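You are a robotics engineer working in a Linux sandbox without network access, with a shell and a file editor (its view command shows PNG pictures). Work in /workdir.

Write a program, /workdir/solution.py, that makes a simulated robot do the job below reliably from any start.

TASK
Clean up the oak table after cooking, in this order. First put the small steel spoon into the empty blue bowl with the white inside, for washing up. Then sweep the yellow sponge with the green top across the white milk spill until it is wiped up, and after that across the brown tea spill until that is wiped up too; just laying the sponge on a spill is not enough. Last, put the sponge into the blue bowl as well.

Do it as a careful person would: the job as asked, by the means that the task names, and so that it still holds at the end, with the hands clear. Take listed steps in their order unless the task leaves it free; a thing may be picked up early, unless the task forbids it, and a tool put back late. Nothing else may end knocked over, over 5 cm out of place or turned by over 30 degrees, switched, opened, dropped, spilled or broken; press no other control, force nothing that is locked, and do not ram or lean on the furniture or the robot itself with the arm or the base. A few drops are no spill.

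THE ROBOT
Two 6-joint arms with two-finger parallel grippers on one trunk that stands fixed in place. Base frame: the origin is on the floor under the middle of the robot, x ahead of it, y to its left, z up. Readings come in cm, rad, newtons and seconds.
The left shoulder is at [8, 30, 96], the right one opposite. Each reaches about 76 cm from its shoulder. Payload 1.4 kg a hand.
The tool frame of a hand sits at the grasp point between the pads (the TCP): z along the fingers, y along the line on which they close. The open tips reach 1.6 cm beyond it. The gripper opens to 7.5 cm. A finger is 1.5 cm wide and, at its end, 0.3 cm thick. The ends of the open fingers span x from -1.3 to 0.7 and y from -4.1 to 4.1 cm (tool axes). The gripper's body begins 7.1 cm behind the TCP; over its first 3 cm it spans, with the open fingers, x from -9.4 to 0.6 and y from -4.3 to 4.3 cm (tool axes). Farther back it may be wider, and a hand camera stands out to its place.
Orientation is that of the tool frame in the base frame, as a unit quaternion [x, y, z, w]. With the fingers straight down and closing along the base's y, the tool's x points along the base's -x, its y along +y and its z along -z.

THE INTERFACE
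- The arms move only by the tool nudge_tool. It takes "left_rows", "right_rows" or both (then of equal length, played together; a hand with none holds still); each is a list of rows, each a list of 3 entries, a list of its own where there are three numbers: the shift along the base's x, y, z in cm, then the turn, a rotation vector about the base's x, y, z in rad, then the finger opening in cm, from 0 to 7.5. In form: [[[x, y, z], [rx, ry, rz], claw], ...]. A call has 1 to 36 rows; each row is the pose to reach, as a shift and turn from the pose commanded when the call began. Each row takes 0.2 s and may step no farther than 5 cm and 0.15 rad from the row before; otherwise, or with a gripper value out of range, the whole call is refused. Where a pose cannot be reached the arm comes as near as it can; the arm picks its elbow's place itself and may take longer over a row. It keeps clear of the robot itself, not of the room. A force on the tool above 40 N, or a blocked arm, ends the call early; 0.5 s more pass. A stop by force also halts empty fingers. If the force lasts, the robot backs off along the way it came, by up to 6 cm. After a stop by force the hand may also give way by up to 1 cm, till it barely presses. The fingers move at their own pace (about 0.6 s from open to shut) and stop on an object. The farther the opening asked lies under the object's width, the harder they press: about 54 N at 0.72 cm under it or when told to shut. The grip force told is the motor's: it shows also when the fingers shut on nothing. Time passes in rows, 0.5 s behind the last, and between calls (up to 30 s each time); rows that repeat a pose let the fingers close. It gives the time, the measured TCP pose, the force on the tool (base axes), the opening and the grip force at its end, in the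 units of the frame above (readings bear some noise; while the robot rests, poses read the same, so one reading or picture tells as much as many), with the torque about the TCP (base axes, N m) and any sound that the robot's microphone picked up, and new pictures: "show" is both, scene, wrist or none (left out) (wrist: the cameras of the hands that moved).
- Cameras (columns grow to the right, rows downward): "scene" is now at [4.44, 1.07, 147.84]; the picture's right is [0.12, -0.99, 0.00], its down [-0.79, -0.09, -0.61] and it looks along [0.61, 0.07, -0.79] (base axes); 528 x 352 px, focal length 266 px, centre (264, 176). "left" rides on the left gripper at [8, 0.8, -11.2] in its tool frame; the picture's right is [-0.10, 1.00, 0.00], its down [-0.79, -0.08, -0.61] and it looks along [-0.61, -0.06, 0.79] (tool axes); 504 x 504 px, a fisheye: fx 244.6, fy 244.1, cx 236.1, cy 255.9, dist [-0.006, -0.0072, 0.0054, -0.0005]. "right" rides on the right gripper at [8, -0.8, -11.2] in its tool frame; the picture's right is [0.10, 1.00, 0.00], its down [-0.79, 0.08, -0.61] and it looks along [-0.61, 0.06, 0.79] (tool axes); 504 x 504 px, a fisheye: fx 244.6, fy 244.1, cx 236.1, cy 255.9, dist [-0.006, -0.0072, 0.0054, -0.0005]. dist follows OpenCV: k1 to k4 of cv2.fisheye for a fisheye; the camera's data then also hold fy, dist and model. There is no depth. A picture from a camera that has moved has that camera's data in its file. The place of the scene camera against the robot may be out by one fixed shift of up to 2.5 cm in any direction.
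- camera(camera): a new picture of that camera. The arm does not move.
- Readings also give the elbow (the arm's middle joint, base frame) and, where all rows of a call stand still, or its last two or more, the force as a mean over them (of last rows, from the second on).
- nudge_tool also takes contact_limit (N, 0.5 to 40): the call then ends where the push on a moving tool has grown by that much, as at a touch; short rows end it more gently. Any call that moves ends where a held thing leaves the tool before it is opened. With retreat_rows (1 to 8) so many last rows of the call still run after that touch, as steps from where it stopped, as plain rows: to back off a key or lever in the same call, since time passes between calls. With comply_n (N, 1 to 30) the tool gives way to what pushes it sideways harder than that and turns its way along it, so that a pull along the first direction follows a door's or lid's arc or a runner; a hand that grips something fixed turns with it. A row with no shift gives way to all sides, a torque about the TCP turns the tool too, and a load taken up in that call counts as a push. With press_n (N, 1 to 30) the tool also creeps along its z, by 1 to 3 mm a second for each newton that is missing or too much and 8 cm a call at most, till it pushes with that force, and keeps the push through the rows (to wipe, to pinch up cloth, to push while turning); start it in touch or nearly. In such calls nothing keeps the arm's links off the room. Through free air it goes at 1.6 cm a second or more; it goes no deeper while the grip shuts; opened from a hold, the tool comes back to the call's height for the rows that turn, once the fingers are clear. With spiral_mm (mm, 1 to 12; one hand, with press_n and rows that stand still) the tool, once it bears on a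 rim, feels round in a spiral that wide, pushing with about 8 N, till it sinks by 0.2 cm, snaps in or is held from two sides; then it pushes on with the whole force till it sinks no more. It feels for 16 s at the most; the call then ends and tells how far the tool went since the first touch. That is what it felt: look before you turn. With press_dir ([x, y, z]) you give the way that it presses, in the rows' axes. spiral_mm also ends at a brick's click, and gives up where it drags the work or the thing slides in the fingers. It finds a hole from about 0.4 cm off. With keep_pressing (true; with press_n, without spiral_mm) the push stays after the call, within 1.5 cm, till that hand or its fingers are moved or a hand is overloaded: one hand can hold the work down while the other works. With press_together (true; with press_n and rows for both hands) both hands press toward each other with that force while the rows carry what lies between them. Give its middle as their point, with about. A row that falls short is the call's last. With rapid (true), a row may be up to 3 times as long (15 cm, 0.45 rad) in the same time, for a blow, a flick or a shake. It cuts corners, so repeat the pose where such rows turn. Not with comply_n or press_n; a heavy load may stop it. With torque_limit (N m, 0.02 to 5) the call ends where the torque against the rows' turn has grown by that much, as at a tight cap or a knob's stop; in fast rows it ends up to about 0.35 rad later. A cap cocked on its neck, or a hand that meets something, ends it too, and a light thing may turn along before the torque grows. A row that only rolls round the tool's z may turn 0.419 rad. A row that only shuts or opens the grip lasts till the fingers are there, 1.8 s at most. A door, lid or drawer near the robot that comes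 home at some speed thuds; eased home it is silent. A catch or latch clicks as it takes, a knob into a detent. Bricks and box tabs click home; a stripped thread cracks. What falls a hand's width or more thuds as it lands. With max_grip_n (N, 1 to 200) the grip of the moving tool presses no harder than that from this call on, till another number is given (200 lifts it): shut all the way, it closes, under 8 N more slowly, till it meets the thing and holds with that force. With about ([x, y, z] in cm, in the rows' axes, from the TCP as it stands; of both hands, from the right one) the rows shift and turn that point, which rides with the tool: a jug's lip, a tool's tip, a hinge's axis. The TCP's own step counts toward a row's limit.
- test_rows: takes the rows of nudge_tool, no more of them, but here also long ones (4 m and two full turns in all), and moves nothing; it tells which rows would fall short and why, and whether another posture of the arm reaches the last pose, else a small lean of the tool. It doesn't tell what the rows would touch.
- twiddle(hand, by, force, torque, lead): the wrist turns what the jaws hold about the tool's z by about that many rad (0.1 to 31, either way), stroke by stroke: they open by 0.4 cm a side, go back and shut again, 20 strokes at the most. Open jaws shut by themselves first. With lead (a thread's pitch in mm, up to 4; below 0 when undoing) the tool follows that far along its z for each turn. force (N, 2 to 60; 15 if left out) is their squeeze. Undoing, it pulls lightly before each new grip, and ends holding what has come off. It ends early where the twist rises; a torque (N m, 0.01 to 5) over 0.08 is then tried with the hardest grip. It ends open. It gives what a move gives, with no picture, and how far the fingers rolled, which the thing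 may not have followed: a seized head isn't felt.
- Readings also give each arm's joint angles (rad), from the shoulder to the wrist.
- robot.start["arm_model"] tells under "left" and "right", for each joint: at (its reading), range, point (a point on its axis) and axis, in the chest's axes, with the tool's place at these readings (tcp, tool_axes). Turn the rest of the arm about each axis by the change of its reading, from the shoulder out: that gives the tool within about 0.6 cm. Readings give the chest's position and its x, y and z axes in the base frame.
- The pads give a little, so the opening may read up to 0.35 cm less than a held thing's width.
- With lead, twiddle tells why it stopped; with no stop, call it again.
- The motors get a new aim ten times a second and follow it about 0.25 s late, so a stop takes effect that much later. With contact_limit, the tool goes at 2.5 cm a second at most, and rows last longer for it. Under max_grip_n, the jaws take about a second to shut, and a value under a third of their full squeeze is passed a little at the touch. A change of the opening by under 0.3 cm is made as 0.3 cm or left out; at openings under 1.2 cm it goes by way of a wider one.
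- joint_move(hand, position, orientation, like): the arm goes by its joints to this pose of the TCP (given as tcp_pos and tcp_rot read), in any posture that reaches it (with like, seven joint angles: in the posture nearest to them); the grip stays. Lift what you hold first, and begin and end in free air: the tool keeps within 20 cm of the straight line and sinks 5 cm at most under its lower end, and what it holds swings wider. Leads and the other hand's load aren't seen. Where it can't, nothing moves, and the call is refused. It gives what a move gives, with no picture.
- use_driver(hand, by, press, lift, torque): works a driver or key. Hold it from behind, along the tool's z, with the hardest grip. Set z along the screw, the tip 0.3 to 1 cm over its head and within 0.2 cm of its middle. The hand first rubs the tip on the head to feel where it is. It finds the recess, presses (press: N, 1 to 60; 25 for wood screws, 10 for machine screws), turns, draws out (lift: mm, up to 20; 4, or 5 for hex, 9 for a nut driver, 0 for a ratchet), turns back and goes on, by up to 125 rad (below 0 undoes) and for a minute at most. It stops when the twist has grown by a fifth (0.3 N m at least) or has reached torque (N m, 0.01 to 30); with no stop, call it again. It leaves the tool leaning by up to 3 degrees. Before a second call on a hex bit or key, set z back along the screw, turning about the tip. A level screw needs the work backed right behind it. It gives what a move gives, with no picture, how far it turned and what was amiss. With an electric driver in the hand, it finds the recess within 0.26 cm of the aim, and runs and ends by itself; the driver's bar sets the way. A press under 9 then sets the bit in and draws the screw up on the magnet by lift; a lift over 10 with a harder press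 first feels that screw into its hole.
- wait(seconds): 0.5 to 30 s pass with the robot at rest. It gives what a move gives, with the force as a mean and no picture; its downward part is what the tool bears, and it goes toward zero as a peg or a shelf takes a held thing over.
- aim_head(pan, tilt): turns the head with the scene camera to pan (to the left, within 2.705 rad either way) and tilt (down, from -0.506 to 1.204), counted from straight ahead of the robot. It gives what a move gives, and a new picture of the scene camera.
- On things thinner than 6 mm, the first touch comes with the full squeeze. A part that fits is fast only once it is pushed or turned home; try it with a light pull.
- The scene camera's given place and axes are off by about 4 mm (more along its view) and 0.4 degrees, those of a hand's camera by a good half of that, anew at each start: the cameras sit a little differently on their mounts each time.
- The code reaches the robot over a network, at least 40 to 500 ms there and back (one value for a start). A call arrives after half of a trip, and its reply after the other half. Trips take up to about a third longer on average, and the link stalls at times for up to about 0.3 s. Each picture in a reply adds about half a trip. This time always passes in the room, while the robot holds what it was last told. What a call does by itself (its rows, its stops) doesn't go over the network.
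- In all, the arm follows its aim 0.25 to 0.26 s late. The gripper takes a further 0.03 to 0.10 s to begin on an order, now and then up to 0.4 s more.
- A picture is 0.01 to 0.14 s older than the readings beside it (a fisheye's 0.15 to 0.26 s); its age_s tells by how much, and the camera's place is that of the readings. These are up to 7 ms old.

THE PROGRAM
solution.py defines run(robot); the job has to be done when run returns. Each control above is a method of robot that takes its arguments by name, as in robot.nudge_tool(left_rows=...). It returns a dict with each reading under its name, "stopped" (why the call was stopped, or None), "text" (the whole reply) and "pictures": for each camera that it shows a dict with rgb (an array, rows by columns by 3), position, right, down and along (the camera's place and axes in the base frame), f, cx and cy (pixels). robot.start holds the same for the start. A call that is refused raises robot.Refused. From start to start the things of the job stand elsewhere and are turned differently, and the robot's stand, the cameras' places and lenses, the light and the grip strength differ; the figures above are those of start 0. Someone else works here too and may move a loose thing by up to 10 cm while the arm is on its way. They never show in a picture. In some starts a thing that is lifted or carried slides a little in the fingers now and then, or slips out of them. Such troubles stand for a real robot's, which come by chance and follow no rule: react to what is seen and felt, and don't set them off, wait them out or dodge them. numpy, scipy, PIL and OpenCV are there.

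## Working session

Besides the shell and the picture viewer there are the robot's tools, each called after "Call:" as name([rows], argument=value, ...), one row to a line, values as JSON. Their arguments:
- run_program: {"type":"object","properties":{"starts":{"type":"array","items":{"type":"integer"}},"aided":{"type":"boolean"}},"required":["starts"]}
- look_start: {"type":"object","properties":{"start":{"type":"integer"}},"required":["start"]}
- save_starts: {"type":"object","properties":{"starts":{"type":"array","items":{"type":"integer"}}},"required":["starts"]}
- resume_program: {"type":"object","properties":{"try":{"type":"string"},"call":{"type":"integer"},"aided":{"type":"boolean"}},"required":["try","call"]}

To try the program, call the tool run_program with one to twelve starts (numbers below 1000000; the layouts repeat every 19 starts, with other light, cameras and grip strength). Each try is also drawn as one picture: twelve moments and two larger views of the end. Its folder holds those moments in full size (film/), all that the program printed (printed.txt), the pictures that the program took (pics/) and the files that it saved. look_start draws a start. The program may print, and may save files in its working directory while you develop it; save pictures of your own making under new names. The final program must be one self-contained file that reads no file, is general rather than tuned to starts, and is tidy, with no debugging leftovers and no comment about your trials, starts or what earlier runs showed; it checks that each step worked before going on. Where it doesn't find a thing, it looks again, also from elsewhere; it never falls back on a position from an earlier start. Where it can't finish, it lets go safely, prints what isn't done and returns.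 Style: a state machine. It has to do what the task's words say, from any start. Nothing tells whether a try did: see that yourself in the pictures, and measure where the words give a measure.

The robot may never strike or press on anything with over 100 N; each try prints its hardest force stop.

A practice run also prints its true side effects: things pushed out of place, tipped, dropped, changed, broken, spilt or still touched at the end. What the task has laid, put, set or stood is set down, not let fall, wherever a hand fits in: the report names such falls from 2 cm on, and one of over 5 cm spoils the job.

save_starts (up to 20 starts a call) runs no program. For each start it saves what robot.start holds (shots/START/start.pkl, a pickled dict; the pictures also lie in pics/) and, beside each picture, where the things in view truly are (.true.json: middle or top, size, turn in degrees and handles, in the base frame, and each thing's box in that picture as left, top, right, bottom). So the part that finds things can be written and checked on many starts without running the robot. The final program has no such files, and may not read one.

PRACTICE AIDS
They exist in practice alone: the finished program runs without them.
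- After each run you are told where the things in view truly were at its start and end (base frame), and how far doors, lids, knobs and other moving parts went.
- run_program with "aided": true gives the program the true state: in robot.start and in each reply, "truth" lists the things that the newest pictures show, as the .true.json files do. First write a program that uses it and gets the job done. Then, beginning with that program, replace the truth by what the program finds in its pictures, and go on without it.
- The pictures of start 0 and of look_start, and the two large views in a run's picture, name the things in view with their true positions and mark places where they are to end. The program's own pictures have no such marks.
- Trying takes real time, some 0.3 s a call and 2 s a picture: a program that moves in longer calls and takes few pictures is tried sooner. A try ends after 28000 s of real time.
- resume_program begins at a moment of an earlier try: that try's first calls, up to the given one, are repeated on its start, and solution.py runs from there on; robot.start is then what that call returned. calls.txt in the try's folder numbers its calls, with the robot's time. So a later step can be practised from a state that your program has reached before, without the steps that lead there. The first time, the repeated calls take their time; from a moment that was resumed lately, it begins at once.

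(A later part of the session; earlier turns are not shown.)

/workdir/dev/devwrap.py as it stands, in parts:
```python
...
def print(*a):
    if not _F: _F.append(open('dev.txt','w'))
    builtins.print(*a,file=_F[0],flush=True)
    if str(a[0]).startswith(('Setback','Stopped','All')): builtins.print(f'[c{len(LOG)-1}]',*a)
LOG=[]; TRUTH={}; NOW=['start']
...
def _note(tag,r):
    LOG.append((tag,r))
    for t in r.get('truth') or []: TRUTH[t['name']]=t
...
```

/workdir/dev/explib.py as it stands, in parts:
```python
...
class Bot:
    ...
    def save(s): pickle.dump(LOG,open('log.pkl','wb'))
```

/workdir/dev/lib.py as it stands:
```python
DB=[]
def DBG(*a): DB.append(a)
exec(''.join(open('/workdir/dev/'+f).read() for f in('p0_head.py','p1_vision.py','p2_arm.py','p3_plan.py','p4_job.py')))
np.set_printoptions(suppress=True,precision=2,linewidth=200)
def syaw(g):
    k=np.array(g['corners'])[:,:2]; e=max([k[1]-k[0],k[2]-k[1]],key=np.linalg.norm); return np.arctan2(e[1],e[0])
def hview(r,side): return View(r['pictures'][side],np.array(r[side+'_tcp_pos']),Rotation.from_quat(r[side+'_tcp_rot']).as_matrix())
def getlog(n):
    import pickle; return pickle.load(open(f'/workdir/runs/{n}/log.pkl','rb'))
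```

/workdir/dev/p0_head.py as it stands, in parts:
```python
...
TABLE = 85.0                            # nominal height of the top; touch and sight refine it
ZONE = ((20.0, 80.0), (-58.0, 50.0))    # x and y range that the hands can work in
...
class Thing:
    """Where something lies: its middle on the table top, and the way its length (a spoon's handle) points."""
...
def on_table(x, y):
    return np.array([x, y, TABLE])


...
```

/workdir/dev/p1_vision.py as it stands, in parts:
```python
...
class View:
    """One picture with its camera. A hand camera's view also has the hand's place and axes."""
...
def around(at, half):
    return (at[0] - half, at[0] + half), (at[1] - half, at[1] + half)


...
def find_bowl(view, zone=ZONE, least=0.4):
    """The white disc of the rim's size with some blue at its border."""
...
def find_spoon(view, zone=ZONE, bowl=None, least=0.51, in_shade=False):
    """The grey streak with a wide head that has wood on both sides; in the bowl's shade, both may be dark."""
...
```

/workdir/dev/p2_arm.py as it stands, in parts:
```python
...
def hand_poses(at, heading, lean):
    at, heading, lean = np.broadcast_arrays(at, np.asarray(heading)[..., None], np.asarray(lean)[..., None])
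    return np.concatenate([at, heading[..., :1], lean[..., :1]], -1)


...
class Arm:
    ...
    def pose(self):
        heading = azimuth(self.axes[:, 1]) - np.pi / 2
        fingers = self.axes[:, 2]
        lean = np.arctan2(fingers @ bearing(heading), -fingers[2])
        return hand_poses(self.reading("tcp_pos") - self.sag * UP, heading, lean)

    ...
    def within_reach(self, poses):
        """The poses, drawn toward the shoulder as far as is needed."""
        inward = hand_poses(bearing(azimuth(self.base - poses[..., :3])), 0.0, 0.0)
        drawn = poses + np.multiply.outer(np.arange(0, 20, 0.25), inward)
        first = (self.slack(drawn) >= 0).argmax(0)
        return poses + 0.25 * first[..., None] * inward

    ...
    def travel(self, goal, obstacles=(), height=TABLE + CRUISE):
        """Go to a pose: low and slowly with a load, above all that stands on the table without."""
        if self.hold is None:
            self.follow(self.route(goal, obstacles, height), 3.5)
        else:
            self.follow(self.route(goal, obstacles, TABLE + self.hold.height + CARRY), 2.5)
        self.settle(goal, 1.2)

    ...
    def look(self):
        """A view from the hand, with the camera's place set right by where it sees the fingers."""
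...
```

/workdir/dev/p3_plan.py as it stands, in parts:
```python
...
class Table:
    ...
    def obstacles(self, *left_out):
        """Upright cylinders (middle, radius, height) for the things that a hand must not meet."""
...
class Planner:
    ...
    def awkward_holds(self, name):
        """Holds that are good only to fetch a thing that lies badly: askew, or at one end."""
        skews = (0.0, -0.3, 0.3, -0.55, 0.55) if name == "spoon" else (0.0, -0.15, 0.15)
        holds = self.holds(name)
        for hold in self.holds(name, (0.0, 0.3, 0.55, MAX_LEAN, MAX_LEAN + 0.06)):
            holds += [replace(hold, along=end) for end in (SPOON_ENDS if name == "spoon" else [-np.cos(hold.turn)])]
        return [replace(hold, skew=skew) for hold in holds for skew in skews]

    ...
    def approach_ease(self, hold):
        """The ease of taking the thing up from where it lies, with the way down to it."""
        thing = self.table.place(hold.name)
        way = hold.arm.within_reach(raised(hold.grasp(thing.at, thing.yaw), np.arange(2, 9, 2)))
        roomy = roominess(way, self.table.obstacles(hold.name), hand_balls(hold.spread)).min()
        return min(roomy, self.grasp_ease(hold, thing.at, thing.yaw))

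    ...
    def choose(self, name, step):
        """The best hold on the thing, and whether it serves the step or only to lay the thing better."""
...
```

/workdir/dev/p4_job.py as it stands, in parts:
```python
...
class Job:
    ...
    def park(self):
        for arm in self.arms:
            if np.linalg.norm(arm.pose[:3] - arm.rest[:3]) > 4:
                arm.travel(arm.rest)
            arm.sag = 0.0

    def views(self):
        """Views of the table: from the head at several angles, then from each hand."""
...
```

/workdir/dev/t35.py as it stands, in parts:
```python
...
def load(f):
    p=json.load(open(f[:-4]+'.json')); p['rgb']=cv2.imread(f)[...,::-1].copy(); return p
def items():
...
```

```bash
cd /workdir; sed -n 980,1441p solution.py
```

```text
    def use(self, hold, step):
        return self.wipe(hold, step) if step in SPILLS else self.stow(hold)

    def stow(self, hold):
        """The pose to let go at. The spoon goes in head down, its handle over the rim; the sponge along it."""
        arm, bowl, plans = hold.arm, self.table.place("bowl").at, []
        if hold.name == "spoon":
            steep, shallow = (2.2 - 0.4 * np.cos(hold.turn), 5.6, 0.26, 0.0), (1.6, 6.0, 0.15, 0.6)
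            ways = [(hold.poses(bowl + out * bearing(self.YAWS) + height * UP, self.YAWS, -slope), cost)
                    for out, height, slope, cost in (steep, shallow)]
        else:
            askew = 0.4 * np.sin(self.YAWS - self.table.sighted["spoon"].yaw) ** 2
            level, tilted = (3.9, 0.0, 0.0), (4.7, 0.3, 0.8)
            ways = [(hold.poses(bowl + height * UP, self.YAWS, -slope * np.cos(hold.turn)), cost + askew * (1 - cost))
                    for height, slope, cost in (level, tilted)]
        arrived = arm.hold is not None and apart(arm.pose[:3], bowl) < BOWL_RADIUS
        facing, weight = (arm.pose[3], 0.3) if arrived else (azimuth(bowl - arm.base), 0.05)
        for poses, cost in ways:
            ease = np.min([arm.ease(poses, self.table.obstacles(hold.name), CAMERA_BALLS),
                           arm.slack(raised(poses, 3)) + 0.3, (poses[:, 4] + 0.2) / 0.15], axis=0) * (1 - cost)
            best = (ease - weight * np.abs(wrap(poses[:, 3] - facing))).argmax()
            plans.append(Plan(ease[best], poses[best]))
        return max(plans, key=lambda plan: plan.ease)

    def wipe(self, hold, name):
        """The two ends of a sideways stroke across the spill, as long as there is room for."""
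        arm, table = hold.arm, self.table
        obstacles = table.obstacles("sponge")
        if name == "milk" and "tea" in table.spills:
            obstacles.append((table.spills["tea"].at + table.drift, 5.0, 1.0))
        marks = np.arange(-STROKE, STROKE + 1)
        spots = table.spills[name].at + table.drift + marks[:, None, None] * bearing(self.YAWS + np.pi / 2)
        poses = hold.poses(spots, self.YAWS)
        lanes = np.array([hold.poses(spots + ahead * bearing(self.YAWS), self.YAWS)
                          for ahead in (min(LANES), max(LANES) + CREEP)])
        roomy = np.minimum(room(lanes, obstacles, hold.balls()).min(0) / 2.5, 1)
        slack = arm.slack(poses) + 0.2
        usable = (roomy > 0.4) & (slack > 0) | (np.abs(marks) <= 2)[:, None]
        before, after = (np.cumprod(half, 0).sum(0) - 1 for half in (usable[STROKE::-1], usable[STROKE:]))
        ease = np.minimum(roomy + 0.3, slack)[STROKE - 2:STROKE + 3].min(0).clip(None, 1)
        ease *= np.sqrt(np.minimum(before, 7) * np.minimum(after, 7)) / 7
        best = (ease + 0.01 * (before + after) + 0.02 * slack[STROKE].clip(None, 3)).argmax()
        return Plan(ease[best], poses[[STROKE - before[best], STROKE + after[best]], best])

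    def merit(self, hold, grasp, use):
        failures = sum(other.arm is hold.arm and other.turn == hold.turn and abs(other.lean - hold.lean) < 0.15
                       for other in self.failed)
        return np.minimum(grasp, use) + 0.25 * (grasp + use) - 0.15 * abs(hold.lean - 0.4) - 0.15 * failures ** 2

    def choose(self, name, step):
        """The best hold on the thing, and whether it serves the step or only to lay the thing better."""
        rated = [(hold, self.approach_ease(hold), self.use(hold, step).ease) for hold in self.holds(name)]
        best_use = max(use for _, _, use in rated)
        if best_use < HOPELESS:
            raise Stuck(f"there is no way to {STEPS[step]} within the arms' reach")
        enough = min(0.45 * best_use, best_use - 0.1)
        serving = [(hold, grasp, use) for hold, grasp, use in rated if grasp > 0.1 and use >= enough]
        if serving:
            return max(serving, key=lambda option: self.merit(*option))[0], True
        if max(grasp for _, grasp, _ in rated) < 0.1:
            holds = self.awkward_holds(name) + (self.rakes() if name == "spoon" else [])
            rated = [(hold, self.approach_ease(hold), 0.0) for hold in holds]
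        fetching = [(hold, grasp, 0.4) for hold, grasp, _ in rated if grasp >= HOPELESS]
        if not fetching:
            raise Stuck(f"neither hand can get at the {name}")
        return max(fetching, key=lambda option: self.merit(*option) - option[0].strain)[0], False

    def rest(self, hold, step):
        """Where to lay the held thing down so that it can be taken up well for this step."""
        spots, yaws = self.table.free_spots(hold.name)[:, None], self.YAWS[::2]
        if not len(spots):
            raise Setback(f"there is no free place for the {hold.name}")
        later = np.full((len(spots), len(yaws)), -1.0)
        for other in self.holds(hold.name):
            use = self.use(other, step).ease
            if use >= HOPELESS:
                later = np.maximum(later, self.merit(other, self.grasp_ease(other, spots, yaws), use))
        poses, now = hold.poses(spots, yaws), self.grasp_ease(replace(hold, skew=0.0), spots, yaws)
        start = hold.arm.pose
        scores = later + 0.6 * now - 10 * (now < 0.2) - 0.01 * apart(poses, start)
        scores -= 0.05 * np.abs(wrap(poses[..., 3] - start[3]))
        scores += 0.025 * np.minimum(apart(spots, self.table.place("bowl").at), 3 * BOWL_RADIUS)
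        return poses[np.unravel_index(scores.argmax(), scores.shape)]


# ---------------------------------------------------------------- the job

class State(Enum):
    SURVEY = auto()
    PICK = auto()
    GRIP = auto()
    RAKE = auto()
    OVER_BOWL = auto()
    STOW = auto()
    WIPE = auto()
    SET_DOWN = auto()
    RECOVER = auto()
    DONE = auto()


class Job:
    def __init__(self, robot):
        self.link = Link(robot)
        self.arms = [Arm(self.link, side) for side in ("left", "right")]
        self.table = Table()
        self.planner = Planner(self.arms, self.table)
        self.open_steps = list(STEPS)
        self.attempts = Counter()
        self.lifted = set()                             # only what was lifted can have got into the bowl
        self.wiped = None                               # the spill that was wiped since the last survey
        self.hold = self.serves = self.purpose = None
        self.doubted = False                            # whether the bowl's place was doubted and then confirmed

    def run(self):
        handlers = {State.SURVEY: self.survey, State.PICK: self.pick, State.GRIP: self.grip, State.RAKE: self.rake,
                    State.OVER_BOWL: self.over_bowl, State.STOW: self.stow, State.WIPE: self.wipe,
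                    State.SET_DOWN: self.set_down, State.RECOVER: self.recover}
        state = State.SURVEY
        try:
            while state is not State.DONE:
                try:
                    state = handlers[state]()
                except (Setback, *FAILED_FITS) as setback:
                    print(f"Setback: {setback}.")
                    self.count("setbacks", 14)
                    state = State.RECOVER
            print("All is done.")
        except Stuck as stuck:
            self.give_up()
            print(f"Stopped, since {stuck}. Not done: {'; '.join(STEPS[step] for step in self.open_steps)}.")

    def count(self, what, limit):
        self.attempts[what] += 1
        if self.attempts[what] > limit:
            raise Stuck(f"there were too many {what}")

    # SURVEY

    def survey(self):
        """Look at the table, tick off what is done, and choose the hold for the next step."""
        self.park()
        table = self.table
        earlier, table.sighted, table.close, table.top = table.sighted, {}, {}, None
        for view in self.views():
            self.read(view, earlier)
            if not self.missing():
                break
        self.park()
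        for name in self.missing():
            if name not in SPILLS or name == self.open_steps[0]:
                raise Stuck(f"the {name} cannot be found")
        self.doubted = False
        if not self.open_steps:
            return State.DONE
        if self.purpose != self.open_steps[0]:
            self.planner.failed.clear()
        self.purpose = self.open_steps[0]
        self.count(f"attempts to {STEPS[self.purpose]}", 8)
        self.hold, self.serves = self.planner.choose(tool_for(self.purpose), self.purpose)
        return State.PICK

    def park(self):
        for arm in self.arms:
            if np.linalg.norm(arm.pose[:3] - arm.rest[:3]) > 4:
                arm.travel(arm.rest)
            arm.sag = 0.0

    def views(self):
        """Views of the table: from the head at several angles, then from each hand."""
        for pan, tilt in HEAD_POSES:
            yield View(self.link.call("aim_head", pan=pan, tilt=tilt)["pictures"]["scene"])
        for arm in self.arms:
            for x, inward in ((38, 15), (48, 28)):
                at = np.array([x, arm.base[1] - np.sign(arm.base[1]) * inward, TABLE + 22])
                arm.travel(hand_poses(at, azimuth(at - arm.base), 0.35))
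                view = arm.look()
                view.position, view.tcp = view.position - self.table.drift, view.tcp - self.table.drift
                yield view
            self.park()

    def read(self, view, earlier):
        """Add what this view shows to what is known. A filled bowl shows less well, but is known by its place."""
        table, sighted = self.table, self.table.sighted
        top = TopView(view, TABLE)
        if table.top is None:
            table.top, table.edge = top, find_front_edge(top)
            if self.wiped is not None:
                self.wiped.check(top)
                self.wiped = None
        if "bowl" not in sighted:
            fit = find_bowl(view, ZONE, 0.65) or "bowl" in earlier and find_bowl(view, around(earlier["bowl"].at, 11))
            if not fit:
                return
            sighted["bowl"] = fit.thing
        bowl = sighted["bowl"]
        if "sponge" not in sighted and (fit := find_sponge(view, bowl if "sponge" in self.lifted else None)):
            sighted["sponge"] = fit.thing
        if "spoon" not in sighted:
            shades = bowl_shades(view, bowl)
            if not self.lifted:
                table.empty_bowl = shades
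            inside = view.tcp is None and np.mean(np.abs(shades - table.empty_bowl) > 0.12) > 0.05
            fit = find_spoon(view, ZONE, bowl, 0.68 if inside else 0.63)
            if not inside and (fit is None or apart(fit.thing.at, bowl.at) < BOWL_RADIUS + 6):
                fit = find_spoon(view, around(bowl.at, 22), bowl, 0.6, in_shade=True) or fit
            if fit:
                sighted["spoon"] = fit.thing
            elif inside:
                sighted["spoon"] = Thing(bowl.at, earlier.get("spoon", bowl).yaw, in_bowl=True)
        if "spoon" in sighted and "sponge" in sighted:
            taken = [(thing.at, 10 if name == "bowl" else 6) for name, thing in sighted.items()]
            for name in self.missing():
                if spill := find_spill(table.top, name, taken) or find_spill(top, name, taken):
                    table.spills[name] = spill
        self.open_steps = [step for step in STEPS if not self.is_done(step)]

    def is_done(self, step):
        if step in SPILLS:
            return step in self.table.spills and self.table.spills[step].gone
        return step in self.table.sighted and self.table.sighted[step].in_bowl

    def missing(self):
        known = {*self.table.sighted, *self.table.spills}
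        return [name for name in ("bowl", *STEPS) if name not in known]

    # PICK

    def pick(self):
        """Centre the hand just above the thing, by its own camera."""
        hold, arm = self.hold, self.hold.arm
        arm.opening = OPEN
        arm.travel(self.viewpoint(4), self.table.obstacles())
        for _ in range(3):
            if self.look_at(arm, hold.name) < 3.5:
                break
            arm.travel(self.viewpoint(4), self.table.obstacles(), arm.pose[2])
        arm.descend(self.viewpoint(), 0.8)
        if self.look_at(arm, hold.name) > 2.5:
            raise Setback(f"the {hold.name} has moved")
        self.table.calibrate(hold.name)
        if hold.spread < OPEN:
            arm.set_fingers(hold.spread)
        arm.settle(self.viewpoint(), 0.3, (0.3, 1, 0.2), tries=4)
        return State.RAKE if isinstance(hold, Rake) else State.GRIP

    def viewpoint(self, back=0.0):
        """The lowest pose over the thing where the fingers and the camera clear it and all that stands near."""
        hold = self.hold
        tall = 1.5 if hold.name == "spoon" else SPONGE_WIDTH if hold.on_side else SPONGE_HEIGHT
        poses = self.grasp_pose(TIPS + 1.2 + tall + np.arange(0, 10, 0.25))
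        free = room(poses, self.table.obstacles(hold.name), hand_balls(hold.arm.opening)) > 2
        free &= poses[:, 2] + tool_axes(poses)[:, 2] @ CAMERA_BALLS[1, :3] > TABLE + 8.5
        pose = poses[free.argmax()]
        return pose + hand_poses(back * (UP - np.sin(pose[4]) * bearing(pose[3])), 0.0, 0.0)

    def grasp_pose(self, height):
        """The pose to take hold at, with the TCP this high over the table."""
        hold, thing = self.hold, self.table.place(self.hold.name)
        if self.planner.approach_ease(hold) < HOPELESS - 0.1:
            raise Setback(f"the {hold.name} no longer lies well for this hold")
        return raised(hold.grasp(thing.at, thing.yaw), height - hold.height)

    def look_at(self, arm, name):
        """Find a thing with the hand's camera; gives how far it is from where it was taken to be."""
        view, before = arm.look(), self.table.place(name)
        if name == "spoon":
            fit = find_spoon(view, around(before.at, 20)) or self.spoon_by_bowl(view)
        else:
            fit = find_sponge(view) if name == "sponge" else find_bowl(view, around(before.at, 20))
        if fit is None or fit.tilt > 0.2:
            raise Setback(f"the {arm.side} hand does not see the {name}")
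        if name == "sponge":
            self.hold.on_side = fit.thing.on_side
            fit.thing.yaw = before.yaw + wrap(2 * (fit.thing.yaw - before.yaw)) / 2
        self.table.close[name] = fit.thing
        if name == "bowl" or abs(fit.rise) > 1:
            arm.learn_sag(-fit.rise)
        return apart(fit.thing.at, before.at)

    def spoon_by_bowl(self, view):
        """The spoon in the bowl's shade or, where the bowl hides it, as the survey saw it beside the bowl."""
        sighted, close = self.table.sighted, self.table.close
        if "bowl" not in close:
            fit = find_bowl(view, around(self.table.place("bowl").at, 10), 0.55)
            if fit is None:
                return None
            close["bowl"] = fit.thing
        spoon = replace(sighted["spoon"], at=close["bowl"].at + sighted["spoon"].at - sighted["bowl"].at)
        if off_bowl(view.position, spoon.at - view.position, close["bowl"]) < 0.5:
            return Fit(spoon)
        return find_spoon(view, around(spoon.at, 20), close["bowl"], in_shade=True)

    # GRIP

    def grip(self):
        """Feel for the table, close the fingers and lift. They close gently on the spoon, which holds salt."""
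        hold, arm, table = self.hold, self.hold.arm, self.table
        as_sighted = self.go_down()[:3] + table.sighted[hold.name].at - table.place(hold.name).at
        if hold.name == "spoon" and table.inside_edge(as_sighted) < 5:
            arm.keep_off_brink(np.array([-1, table.edge[1], 0]))
            arm.touch_down(3)
            arm.set_fingers(hold.width + 1.1, GENTLE_GRIP)
        arm.touch_down(3)
        arm.learn_sag(arm.pose[2] - TABLE - TIPS)
        if hold.name == "spoon":
            arm.set_fingers(0.0, GENTLE_GRIP)
            arm.set_fingers(0.0, FULL_GRIP if hold.along > 0 else 15)
        else:
            arm.lift(0.25)
            arm.set_fingers(0.0, SPONGE_GRIP)
        if not hold.is_firm():
            arm.lift(1.5)
            raise Setback(f"the {arm.side} hand missed the {hold.name}")
        arm.hold = hold
        self.lifted.add(hold.name)
        arm.step_aside(table.obstacles(hold.name))
        arm.lift(CARRY)
        if not self.serves:
            return State.SET_DOWN
        return State.WIPE if self.purpose in SPILLS else State.OVER_BOWL

    def go_down(self):
        """Bring the finger tips to just above the table beside the thing; gives that pose."""
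        arm, goal = self.hold.arm, self.grasp_pose(TIPS + 1.2)
        if not arm.descend(goal, 0.4):
            raise Setback(f"the {arm.side} hand met something beside the {self.hold.name}")
        return goal

    # RAKE

    def rake(self):
        """Pull the spoon's handle out from beside the bowl."""
        hold, arm = self.hold, self.hold.arm
        away = bearing(self.table.place("spoon").yaw + hold.pull)
        self.go_down()
        arm.touch_down(2)
        arm.follow(arm.within_reach(raised(arm.pose + hand_poses(6.5 * away, 0.0, 0.0), 0.3)), 0.5, rest=3)
        self.let_go(arm, hold.spread)
        return State.SURVEY

    # OVER_BOWL

    def over_bowl(self):
        """Carry the thing level to above the bowl, and find that with the hand's camera."""
        hold, table = self.hold, self.table
        self.count("looks for the bowl", 16)
        goal = self.release_pose()
        above = raised(goal, TABLE + 14 - goal[2])
        hold.arm.travel(hand_poses(above[:3], above[3], hold.lean), table.obstacles(hold.name))
        if abs(above[4] - hold.lean) > 0.05:
            hold.arm.follow(hold.arm.within_reach(above), 1.0)
        if self.look_at(hold.arm, "bowl") > 3:
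            self.doubted = False
            return State.OVER_BOWL
        table.calibrate("bowl")
        return State.STOW

    def release_pose(self):
        plan = self.planner.stow(self.hold)
        if plan.ease < HOPELESS:
            raise Setback("the bowl is out of reach with this hold")
        return plan.poses

    # STOW

    def stow(self):
        """Lower the thing in and let go. If the bowl seems gone from under it, look once more from above."""
        hold, table = self.hold, self.table
        arm, goal = hold.arm, self.release_pose()
        arm.settle(raised(goal, arm.pose[2] - goal[2] - 1), 0.6, (1, 1, 0))
        for above in (3.5, 0):
            if not arm.descend(raised(goal, above), 0.5) and arm.pose[2] > goal[2] + 3.5:
                raise Setback(f"the {hold.name} met something on its way into the bowl")
            if not self.doubted and not shows_bowl(arm.look(), table.place("bowl")):
                self.doubted = True
                arm.lift(TABLE + 14 - arm.pose[2])
                return State.OVER_BOWL
        if hold.name == "spoon":
            table.sighted["spoon"].yaw = goal[3] - hold.turn
        self.let_go(arm, 2.8 if hold.name == "spoon" else OPEN)
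        return State.SURVEY

    def let_go(self, arm, opening):
        """Open the fingers, higher up if they jam, and draw them slowly straight up."""
        arm.hold = None
        for _ in range(3):
            arm.set_fingers(opening)
            if arm.reading("opening") > opening - 0.7:
                break
            arm.set_fingers(max(0.0, float(arm.reading("opening")) - 1))
            arm.lift(2)
        arm.follow(arm.within_reach(raised(arm.pose, np.linspace(0, 6, 7))), 1.2)

    # WIPE

    def wipe(self):
        """Press the sponge on the table beside the spill and sweep it to and fro, in three lanes."""
        hold, arm = self.hold, self.hold.arm
        ends = self.planner.wipe(hold, self.purpose).poses
        forward = hand_poses(bearing(ends[0, 3]), 0.0, 0.0)
        self.wiped = self.table.spills[self.purpose]
        for shift, way in zip(LANES, (1, -1, 1)):
            lane = arm.within_reach(np.linspace(*ends[::way], 15) + shift * forward)
            start = lane[1]
            arm.travel(raised(start, CARRY), self.table.obstacles("sponge"))
            arm.descend(raised(start, 0.8), 0.7)
            arm.touch_down(WIPE_FORCE)
            stroke = np.vstack([lane[2:], lane[-1], lane[::-1], lane[0]])
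            arm.play([[(pose[:3] - start[:3]).tolist(), [0, 0, 0], arm.opening] for pose in stroke],
                     press_n=WIPE_FORCE, press_dir=[0, 0, -1])
            arm.lift(CARRY)
        self.purpose = next(step for step in self.open_steps[1:] if step not in self.missing())
        return State.SET_DOWN

    # SET_DOWN

    def set_down(self):
        """Lay the held thing on a free place, turned to suit what it is needed for next."""
        hold, arm = self.hold, self.hold.arm
        goal = self.planner.rest(hold, self.purpose)
        arm.travel(raised(goal, CARRY), self.table.obstacles(hold.name))
        arm.descend(raised(goal, 0.8), 1.0)
        arm.touch_down(2)
        self.let_go(arm, hold.spread)
        return State.SURVEY

    # RECOVER

    def recover(self):
        """Free the hands after a setback."""
        if self.hold is not None:
            self.planner.failed.append(self.hold)
        for arm in self.arms:
            if arm.hold is not None:
                arm.lift(max(0.5, TABLE + arm.hold.height + CARRY - arm.pose[2]))
                return State.SET_DOWN
            if arm.pose[2] < TABLE + 10:
                self.let_go(arm, max(arm.opening, self.hold.spread if self.hold else OPEN))
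        return State.SURVEY

    def give_up(self):
        """Put down what is held and take the hands away, as far as that can still be done."""
        with suppress(Setback, *FAILED_FITS):
            if self.recover() is State.SET_DOWN:
                self.set_down()
        for arm in self.arms:
            if arm.hold is not None:
                with suppress(Setback):
                    arm.play(arm.stay(30), press_n=3, press_dir=[0, 0, -1])
                with suppress(Setback):
                    self.let_go(arm, arm.hold.spread)
        with suppress(Setback):
            self.park()


def tool_for(step):
    return "spoon" if step == "spoon" else "sponge"


def run(robot):
    Job(robot).run()
```

```bash
cd /workdir; ls runs/046_start112/film; cat dev/devwrap.py | head -80; cat dev/t57.py; cat dev/build.sh; python3 -c "
from PIL import Image
import glob
fs=sorted(glob.glob('runs/046_start112/film/*.png'))
ims=[Image.open(f) for f in fs]
print([(f,i.size) for f,i in zip(fs,ims)])
"
```

```text
00_0s.png
01_7s.png
02_8s.png
03_17s.png
04_22s.png
05_28s.png
06_28s.png
07_37s.png
08_42s.png
09_52s.png
10_53s.png
11_53s.png


# ---- development wrapper
import pickle, traceback
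np.set_printoptions(suppress=True, precision=2, linewidth=200)
import builtins
_F=[]
def print(*a):
    if not _F: _F.append(open('dev.txt','w'))
    builtins.print(*a,file=_F[0],flush=True)
    if str(a[0]).startswith(('Setback','Stopped','All')): builtins.print(f'[c{len(LOG)-1}]',*a)
LOG=[]; TRUTH={}; NOW=['start']
TN={'spoon':'steel spice spoon','sponge':'sponge','bowl':'cereal bowl'}
def DBG(*a): print('  #',*[np.round(x,2) if not isinstance(x,str) and x is not None else x for x in a])
def _note(tag,r):
    LOG.append((tag,r))
    for t in r.get('truth') or []: TRUTH[t['name']]=t
_call=Link.call
def call(self,control,**k):
    r=_call(self,control,**k); _note(NOW[0],r)
    for side in('left','right'):
        rows=k.get(side+'_rows')
        if rows:
            a=Arm(self,side); p=a.pose
            print(f"    c{len(LOG)-1} t{r['time_s']} {side[0]} n{len(rows)}{' P' if 'press_n' in k else ''} d{np.round(rows[-1][0],1)} -> {p[:3]} h{np.degrees(p[3]):.0f} l{np.degrees(p[4]):.0f} F{r[side+'_ft_force']} j{r[side+'_joint angles'][3]:.2f} op{r[side+'_opening']} g{r[side+'_finger_force']}",r['stopped'] or '',[q for q in r if 'reach' in q or 'sound' in q or 'hear' in q] or '')
    return r
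Link.call=call
def _truth(name,at):
    t=TRUTH.get(TN[name]); return '' if t is None else f"err {at[:2]-t['centre'][:2]} z{t['centre'][2]}"
def _state(n):
    f=getattr(Job,n)
    def g(self):
        NOW[0]=n; print('STATE',n,'call',len(LOG)-1,self.purpose); s=f(self)
        if n=='survey':
            for k,t in self.table.sighted.items(): print('  seen',k,t.at[:2],f'{np.degrees(t.yaw):.0f}','side'*t.on_side,'in'*t.in_bowl,_truth(k,t.at))
            print('  spills',{k:v.at[:2] for k,v in self.table.spills.items()},'left',{k:np.round(v.left,2).tolist() for k,v in self.table.spills.items()},'drift',self.table.drift[:2])
            if s is State.PICK: h=self.hold; print('  hold',h.name,h.arm.side,f'turn {h.turn:.1f} lean {np.degrees(h.lean):.0f} along {h.along} skew {h.skew} {type(h).__name__}',self.serves)
        return s
    setattr(Job,n,g)
for n in('survey','pick','grip','rake','over_bowl','stow','wipe','set_down','recover'): _state(n)
_look=Job.look_at
def look_at(self,arm,name):
    m=_look(self,arm,name); print(f'  look c{len(LOG)-1}',name,f'moved {m:.1f}',_truth(name,self.table.close[name].at)); return m
Job.look_at=look_at
_run=run
def run(robot):
    _note('start',robot.start)
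    try: _run(robot)
    finally: pickle.dump(LOG,open('log.pkl','wb'))
from lib import *
L=getlog('037_start207')
class R: pass
r=R(); r.start=L[0][1]
j=Job(r); t=j.table
t.sighted={'bowl':Thing(on_table(49.2,-25.5)),'sponge':Thing(on_table(40.8,3.7),np.radians(166)),'spoon':Thing(on_table(47.9,-18.1),np.radians(33))}
for h in sorted(j.planner.awkward_holds('spoon')+j.planner.rakes(),key=lambda h:-j.planner.approach_ease(h))[:8]:
    print(h.arm.side,h.turn,h.lean,h.along,h.skew,type(h).__name__,j.planner.approach_ease(h))
try:
    h,s=j.planner.choose('spoon','spoon'); print(h.arm.side,h.turn,h.lean,h.along,h.skew,type(h).__name__,s)
except Stuck as e: print(e)
# map: for spoons near the bowl, how often is there no hold?
rng=np.random.default_rng(0); out=[]
for k in range(100):
    b=on_table(rng.uniform(46,58),rng.uniform(-30,25)); a=rng.uniform(0,6.28); yaw=rng.uniform(0,6.28)
    s=b+rng.uniform(5,16)*bearing(a); line=s+np.linspace(-7,7,15)[:,None]*bearing(yaw)
    d=apart(line,b).min()
    if d<5.5 or d>11 or line[:,0].min()<37: continue
    t.sighted={'bowl':Thing(b),'spoon':Thing(s,yaw)}
    e=max(j.planner.approach_ease(h) for h in j.planner.awkward_holds('spoon')+j.planner.rakes())
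    out.append((d,e))
out=np.array(out)
for lo in (5.5,6.5,7.5,8.5,9.5): m=(out[:,0]>=lo)&(out[:,0]<lo+1); print(lo,m.sum(),(out[m,1]<HOPELESS).mean(),(out[m,1]<0.1).mean())
#!/bin/bash
cd /workdir/dev
if [ "$1" = final ]; then cat p0_head.py p1_vision.py p2_arm.py p3_plan.py p4_job.py | grep -v '^ *DBG(' > ../solution.py
else cat p0_head.py p1_vision.py p2_arm.py p3_plan.py p4_job.py devwrap.py > ../solution.py; fi
python3 -m pyflakes ../solution.py 2>/dev/null; python3 -m py_compile ../solution.py && wc -l ../solution.py; rm -rf ../__pycache__
[('runs/046_start112/film/00_0s.png', (640, 400)), ('runs/046_start112/film/01_7s.png', (640, 400)), ('runs/046_start112/film/02_8s.png', (640, 400)), ('runs/046_start112/film/03_17s.png', (640, 400)), ('runs/046_start112/film/04_22s.png', (640, 400)), ('runs/046_start112/film/05_28s.png', (640, 400)), ('runs/046_start112/film/06_28s.png', (640, 400)), ('runs/046_start112/film/07_37s.png', (640, 400)), ('runs/046_start112/film/08_42s.png', (640, 400)), ('runs/046_start112/film/09_52s.png', (640, 400)), ('runs/046_start112/film/10_53s.png', (640, 400)), ('runs/046_start112/film/11_53s.png', (640, 400))]
```

```bash
cd /workdir/dev; ./build.sh; cat > t58.py <<'E'
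from lib import *
L=getlog('037_start207')
class R: pass
r=R(); r.start=L[0][1]
j=Job(r); t=j.table
for sp,yaw in (((62.1,-11),-2),((65.3,-11.3),0),((65.3,-11.3),180),((68,-11),0),((66,-11),90),((66,0),90),((66,0),0),((62,0),180)):
    t.sighted={'bowl':Thing(on_table(49.2,-25.5)),'sponge':Thing(on_table(40.8,3.7),np.radians(166)),'spoon':Thing(on_table(*sp),np.radians(yaw))}
    print(sp,yaw)
    for h in sorted(j.planner.awkward_holds('spoon'),key=lambda h:-j.planner.approach_ease(h))[:3]:
        print('  ',h.arm.side,round(h.turn,2),round(h.lean,2),h.along,h.skew,round(float(j.planner.approach_ease(h)),2))
    try:
        h,s=j.planner.choose('spoon','spoon'); print('  =>',h.arm.side,h.turn,h.lean,h.along,h.skew,type(h).__name__,s)
    except Stuck as e: print(e)
E
python3 t58.py; cd ..; python3 - <<'E'
from PIL import Image
a=[Image.open(f'runs/046_start112/pics/{n}.png').convert('RGB') for n in ('007_right','011_right')]
s=Image.open('runs/046_start112/pics/027_scene.png').convert('RGB').crop((230,70,400,200)).resize((680,520),Image.LANCZOS)
o=Image.new('RGB',(1008+680,520)); o.paste(a[0],(0,0)); o.paste(a[1],(504,0)); o.paste(s,(1008,0)); o.save('/tmp/a.png')
E
```

```text
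1496 ../solution.py
(62.1, -11) -2
   right 0.0 0.79 -4.6 -0.3 1.0
   right 0.0 0.85 -4.6 -0.3 1.0
   right 0.0 0.55 -4.6 0.0 0.82
  => right 0.0 0.79 2.3 0.0 Hold False
(65.3, -11.3) 0
   right 0.0 0.79 -4.6 0.0 1.0
   right 0.0 0.79 -4.6 -0.3 1.0
   right 0.0 0.85 -4.6 0.0 1.0
  => right 0.0 0.79 -4.6 0.0 Hold False
(65.3, -11.3) 180
   right 3.14 0.79 2.3 0.0 1.0
   right 3.14 0.79 4.6 0.0 1.0
   right 3.14 0.79 4.6 -0.3 1.0
  => right 3.141592653589793 0.79 2.3 0.0 Hold True
(68, -11) 0
   right 0.0 0.85 -4.6 0.0 1.0
   right 0.0 0.79 -4.6 0.0 0.98
   right 0.0 0.85 -4.6 -0.3 0.74
  => right 0.0 0.79 -4.6 0.0 Hold False
(66, -11) 90
   right 0.0 0.85 4.6 -0.55 -0.44
   right 0.0 0.79 4.6 -0.55 -0.74
   right 0.0 0.85 -4.6 -0.55 -0.78
neither hand can get at the spoon
(66, 0) 90
   left 3.14 0.85 4.6 0.55 -0.53
   right 0.0 0.85 -4.6 -0.55 -0.53
   left 3.14 0.79 4.6 0.55 -0.86
neither hand can get at the spoon
(66, 0) 0
   right 0.0 0.85 -4.6 0.55 0.89
   right 0.0 0.85 -4.6 0.3 0.81
   right 0.0 0.79 -4.6 0.55 0.49
  => right 0.0 0.79 -4.6 0.3 Hold False
(62, 0) 180
   right 3.14 0.79 4.6 0.55 1.0
   right 3.14 0.85 4.6 0.55 1.0
   right 3.14 0.79 2.3 0.55 0.9
  => right 3.141592653589793 0.79 2.3 0.3 Hold False
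```

View /tmp/a.png

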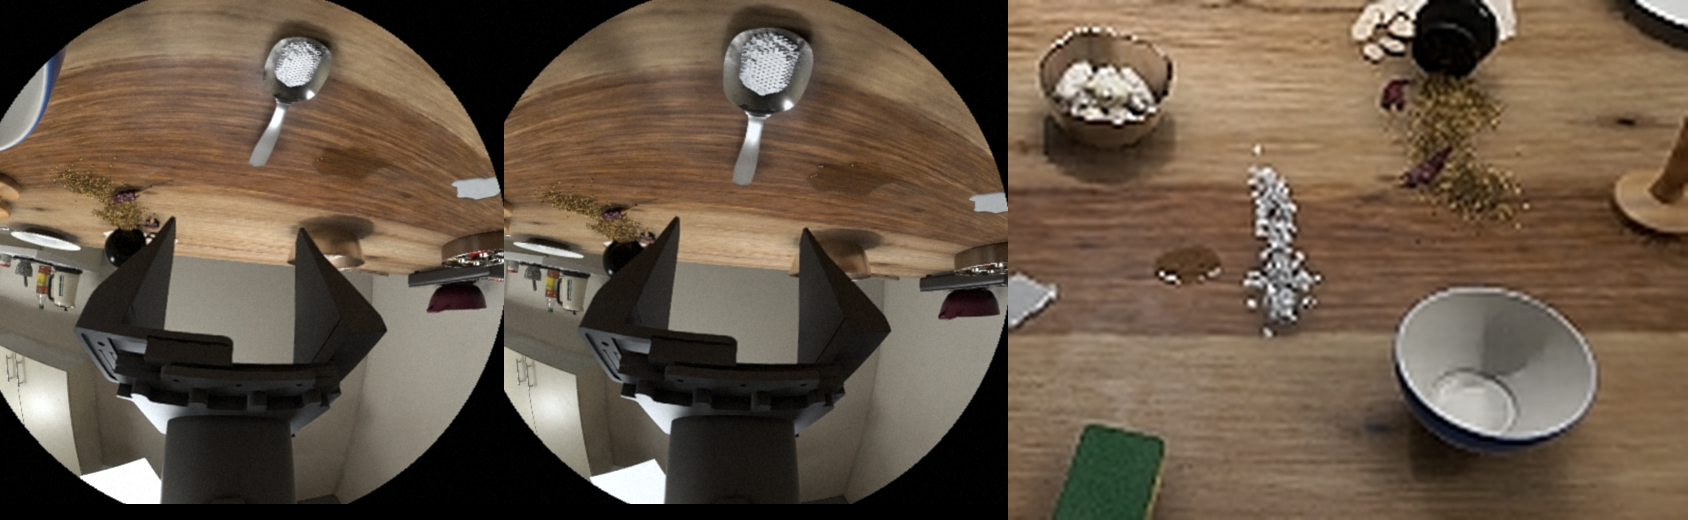

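```bash
cd /workdir/dev; cat lib.py; cat > t59.py <<'E'
from lib import *
import json
from PIL import Image
def pic(path):
    d=json.load(open(path+'.json')); d['rgb']=np.array(Image.open(path+'.png').convert('RGB')); return d
p=pic('../runs/046_start112/pics/027_scene'); print({k:v for k,v in p.items() if k!='rgb'})
v=View(p); b=find_bowl(v,ZONE,0.65).thing; print(b)
for least in (0.63,0.3):
    f=find_spoon(v,ZONE,b,least); print(f)
print(find_spoon(v,around(b.at,22),b,0.6,in_shade=True))
p=pic('../runs/046_start112/pics/004_scene')
v=View(p); print(find_spoon(v,ZONE,b,0.63))
E
python3 t59.py
```

```text
DB=[]
def DBG(*a): DB.append(a)
exec(''.join(open('/workdir/dev/'+f).read() for f in('p0_head.py','p1_vision.py','p2_arm.py','p3_plan.py','p4_job.py')))
np.set_printoptions(suppress=True,precision=2,linewidth=200)
def syaw(g):
    k=np.array(g['corners'])[:,:2]; e=max([k[1]-k[0],k[2]-k[1]],key=np.linalg.norm); return np.arctan2(e[1],e[0])
def hview(r,side): return View(r['pictures'][side],np.array(r[side+'_tcp_pos']),Rotation.from_quat(r[side+'_tcp_rot']).as_matrix())
def getlog(n):
    import pickle; return pickle.load(open(f'/workdir/runs/{n}/log.pkl','rb'))
{'position': [4.21, 0.01, 147.51], 'right': [0.0009, -1.0, 0.0], 'down': [-0.8125, -0.0007, -0.583], 'along': [0.583, 0.0005, -0.8125], 'f': 234.8, 'cx': 264.0, 'cy': 176.0, 'age_s': 0.055}
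Thing(at=array([ 49.71, -26.51,  85.  ]), yaw=np.float64(0.007286094110283849), on_side=False, in_bowl=False)
Fit(thing=Thing(at=array([ 77.79, -12.32,  85.  ]), yaw=np.float64(0.08726646259971647), on_side=False, in_bowl=False), tilt=0.0, rise=0.0, misfit=0.0, cost=0.0)
Fit(thing=Thing(at=array([ 77.79, -12.32,  85.  ]), yaw=np.float64(0.08726646259971647), on_side=False, in_bowl=False), tilt=0.0, rise=0.0, misfit=0.0, cost=0.0)
None
Fit(thing=Thing(at=array([ 63.3, -12. ,  85. ]), yaw=np.float64(-0.017453292519943295), on_side=False, in_bowl=False), tilt=0.0, rise=0.0, misfit=0.0, cost=0.0)
```

```bash
cd /workdir/dev; cat mkexp.sh; cat > x1.py <<'E'


def run(robot):
    _note('start',robot.start)
    try:
        j=Job(robot); t=j.table
        t.sighted={'bowl':Thing(on_table(49.2,-25.5)),'sponge':Thing(on_table(40.8,3.7),np.radians(166))}
        for v in j.views(): pass
        arm=j.arms[1]
        for x,y,z,lean in ((55,-11,15,0.4),(60,-11,15,0.6),(65,-11,12,0.79),(60,-11,9,0.79),(70,-12,9,0.79),(65,-11,6,0.79),(61,-11,5,0.79),(55,-18,15,0.4),(55,-4,15,0.4)):
            at=np.array([x,y,TABLE+z])
            arm.travel(arm.within_reach(hand_poses(at,0.2,lean)),t.obstacles(),arm.pose[2])
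            arm.look()
        j.park()
    finally: pickle.dump(LOG,open('log.pkl','wb'))
E
./mkexp.sh x1.py
```

```text
#!/bin/bash
# build an experiment: parts + dev wrapper + the given file (which redefines _run)
cd /workdir/dev; cat p0_head.py p1_vision.py p2_arm.py p3_plan.py p4_job.py devwrap.py $1 > ../solution.py
```

Call:
resume_program(try="046_start112", call=20, aided=true)

```text
start 112: the program ran to its end; ended at 132 s after 40 calls; force stops 0; side effects: sponge was laid on the spill, not wiped over it; picture: runs/047_start112/film.png
truly, at the start (base frame, cm): steel spice spoon middle [62.1, -11.0, 85.6], turned -2.0 degrees; cereal bowl middle [49.2, -25.5, 88.4], turned -9.0 degrees; sponge middle [40.8, 3.7, 86.6]; salt cup middle [70.6, 40.2, 86.8], turned -90.0 degrees; red chilli powder cup middle [74.0, 33.3, 86.8], turned -90.0 degrees; round steel masala box middle [76.1, 39.3, 86.7], turned -90.0 degrees; turmeric cup middle [74.8, 46.1, 86.8], turned -90.0 degrees; coriander powder cup middle [80.7, 34.6, 86.8], turned -90.0 degrees; dry mango powder cup middle [80.6, 42.0, 86.8], turned -90.0 degrees
truly, at the end (base frame, cm): steel spice spoon middle [65.3, -11.3, 85.6], turned -2.0 degrees; cereal bowl middle [49.7, -34.3, 88.4], turned -8.0 degrees; sponge middle [40.8, 3.7, 86.6]
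```

```bash
cd /workdir/dev; cat ../runs/047_start112/dev.txt | cut -c1-170; cat > t60.py <<'E'
from lib import *
from PIL import Image
L=getlog('047_start112'); ims=[]
for i,(tag,r) in enumerate(L):
    for side in ('left','right'):
        if side in (r.get('pictures') or {}) and i>0:
            im=r['pictures'][side]['rgb'].copy(); cv2.putText(im,f'{i} {side}',(5,20),0,0.6,(255,255,0),1); ims.append(im)
    t=[x for x in r.get('truth') or [] if x['name']=='cereal bowl']
    if t: print(i,t[0]['centre'])
while len(ims)%4: ims.append(0*ims[0])
Image.fromarray(np.vstack([np.hstack(ims[k:k+4]) for k in range(0,len(ims),4)])).save('/tmp/a.png')
E
python3 t60.py
```

```text
    c6 t64.2 l n13 d[  9.9 -30.1   4.2] -> [ 37.84  15.1  107.  ] h-25 l20 F[-3.4, 2.5, -3.5] j1.23 op7.5 g0.1  
    c8 t69.3 l n20 d[ 2.9 -8.2  0. ] -> [ 42.74   5.56 107.  ] h-34 l24 F[6.3, -3.5, 2.3] j0.68 op7.5 g0.0  
    c9 t70.9 l n5 d[-2.   1.3  0. ] -> [ 40.76   6.77 106.66] h-34 l20 F[1.1, -0.7, -2.0] j0.79 op7.5 g0.0  ['left hand out of reach, approached as far as the arm can']
    c11 t75.3 l n16 d[-12.8  38.2  -3.7] -> [ 26.4   46.16 102.85] h29 l14 F[-0.6, -1.2, -2.2] j1.69 op7.5 g0.0  
    c12 t76.4 l n2 d[ 1.6 -1.2  0.2] -> [ 28.07  45.12 103.39] h29 l17 F[1.8, 1.5, 2.4] j1.70 op7.5 g0.1  
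    c13 t79.7 r n13 d[10.1 30.   3.5] -> [ 37.93 -14.87 107.13] h25 l21 F[-3.3, -2.6, -2.4] j1.22 op7.45 g0.1  
    c15 t85.0 r n21 d[ 2.8  8.  -0.1] -> [ 41.09  -6.65 106.83] h34 l20 F[4.9, 2.5, 3.8] j0.69 op7.45 g0.0  
    c17 t89.7 r n18 d[-13.1 -38.4  -3.8] -> [ 27.73 -45.25 102.78] h-29 l17 F[0.3, 0.0, -0.5] j1.73 op7.45 g0.1  
    c18 t96.3 r n29 d[24.  33.  -2.8] -> [ 51.45 -12.4  100.97] h11 l24 F[-3.7, -2.0, -0.1] j0.71 op7.45 g0.2  
    c20 t99.8 r n12 d[ 6.   0.5 -1. ] -> [ 57.46 -11.58 100.02] h12 l35 F[0.5, 1.0, 1.4] j0.72 op7.45 g0.1  
    c22 t104.3 r n17 d[ 7.1  0.4 -3. ] -> [ 64.43 -11.16  96.77] h11 l44 F[-8.3, -2.7, -2.2] j0.68 op7.45 g0.1  
    c24 t106.6 r n6 d[-4.4  0.2 -2.8] -> [ 60.36 -11.41  92.87] h12 l45 F[5.5, 1.6, -0.1] j1.25 op7.45 g0.1  
    c25 t107.8 r n2 d[-0.4  0.4  1.1] -> [ 60.09 -10.91  93.97] h11 l46 F[7.1, 2.1, 0.5] j1.25 op7.45 g0.0  
    c27 t110.5 r n8 d[ 6.3 -2.1  0. ] -> [ 66.16 -12.67  95.68] h11 l47 F[-3.7, -0.7, -0.2] j0.74 op7.45 g0.1  
    c28 t112.0 r n4 d[ 0.2 -0.3 -1.7] -> [ 66.51 -13.14  93.85] h11 l45 F[-7.2, -0.9, -0.8] j0.72 op7.45 g0.1  
    c30 t115.4 r n11 d[-1.5  2.1 -2.8] -> [ 64.88 -11.18  89.43] h12 l44 F[7.5, 2.1, -0.1] j0.93 op7.45 g0.0  
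    c31 t116.5 r n2 d[0.1 0.2 1.6] -> [ 65.   -11.07  90.74] h12 l45 F[3.9, 1.1, -0.8] j0.94 op7.45 g0.1  
    c33 t119.4 r n9 d[-4.   0.1 -0.7] -> [ 61.2  -11.03  91.21] h11 l47 F[8.5, 2.1, 1.2] j1.30 op7.45 g0.1  
    c34 t120.5 r n2 d[-0.2  0.  -1.2] -> [ 61.03 -11.02  90.77] h11 l46 F[-0.3, -1.4, 2.3] j1.30 op7.45 g0.1  
    c36 t123.4 r n9 d[-7.5 -7.3  9.2] -> [ 53.33 -18.06  99.43] h12 l23 F[-8.6, -2.4, -3.7] j0.77 op7.45 g0.0  
    c38 t127.1 r n13 d[-4.3 10.9  0.6] -> [ 49.22  -7.45 100.19] h12 l23 F[-5.7, -4.4, -3.1] j0.70 op7.45 g0.1  
    c40 t131.8 r n18 d[-21.2 -37.6   2.8] -> [ 27.95 -44.67 102.02] h-29 l16 F[0.3, 0.3, -2.8] j1.76 op7.45 g0.2  
0 [49.2, -25.5, 88.4]
1 [49.2, -25.5, 88.4]
2 [49.2, -25.5, 88.4]
3 [49.2, -25.5, 88.4]
4 [49.2, -25.5, 88.4]
5 [49.2, -25.5, 88.4]
6 [49.2, -25.5, 88.4]
7 [49.2, -25.5, 88.4]
8 [49.2, -25.5, 88.4]
9 [49.2, -25.5, 88.4]
10 [49.2, -25.5, 88.4]
11 [49.2, -25.5, 88.4]
12 [49.2, -25.5, 88.4]
13 [49.2, -25.5, 88.4]
14 [49.2, -25.5, 88.4]
15 [49.2, -25.5, 88.4]
16 [49.2, -25.5, 88.4]
17 [49.2, -25.5, 88.4]
18 [49.2, -25.5, 88.4]
19 [49.2, -25.5, 88.4]
20 [49.2, -25.5, 88.4]
21 [49.2, -25.5, 88.4]
22 [49.2, -25.5, 88.4]
23 [49.2, -25.5, 88.4]
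24 [49.2, -25.5, 88.4]
25 [49.2, -25.5, 88.4]
26 [49.2, -25.5, 88.4]
27 [49.2, -25.5, 88.4]
28 [49.2, -25.5, 88.4]
29 [49.2, -25.5, 88.4]
30 [49.2, -25.5, 88.4]
31 [49.2, -25.5, 88.4]
32 [49.2, -25.5, 88.4]
33 [49.2, -25.5, 88.4]
34 [49.2, -25.5, 88.4]
35 [49.2, -25.5, 88.4]
36 [49.2, -25.5, 88.4]
37 [49.2, -25.5, 88.4]
38 [49.2, -25.5, 88.4]
39 [49.2, -25.5, 88.4]
40 [49.7, -34.3, 88.4]
```

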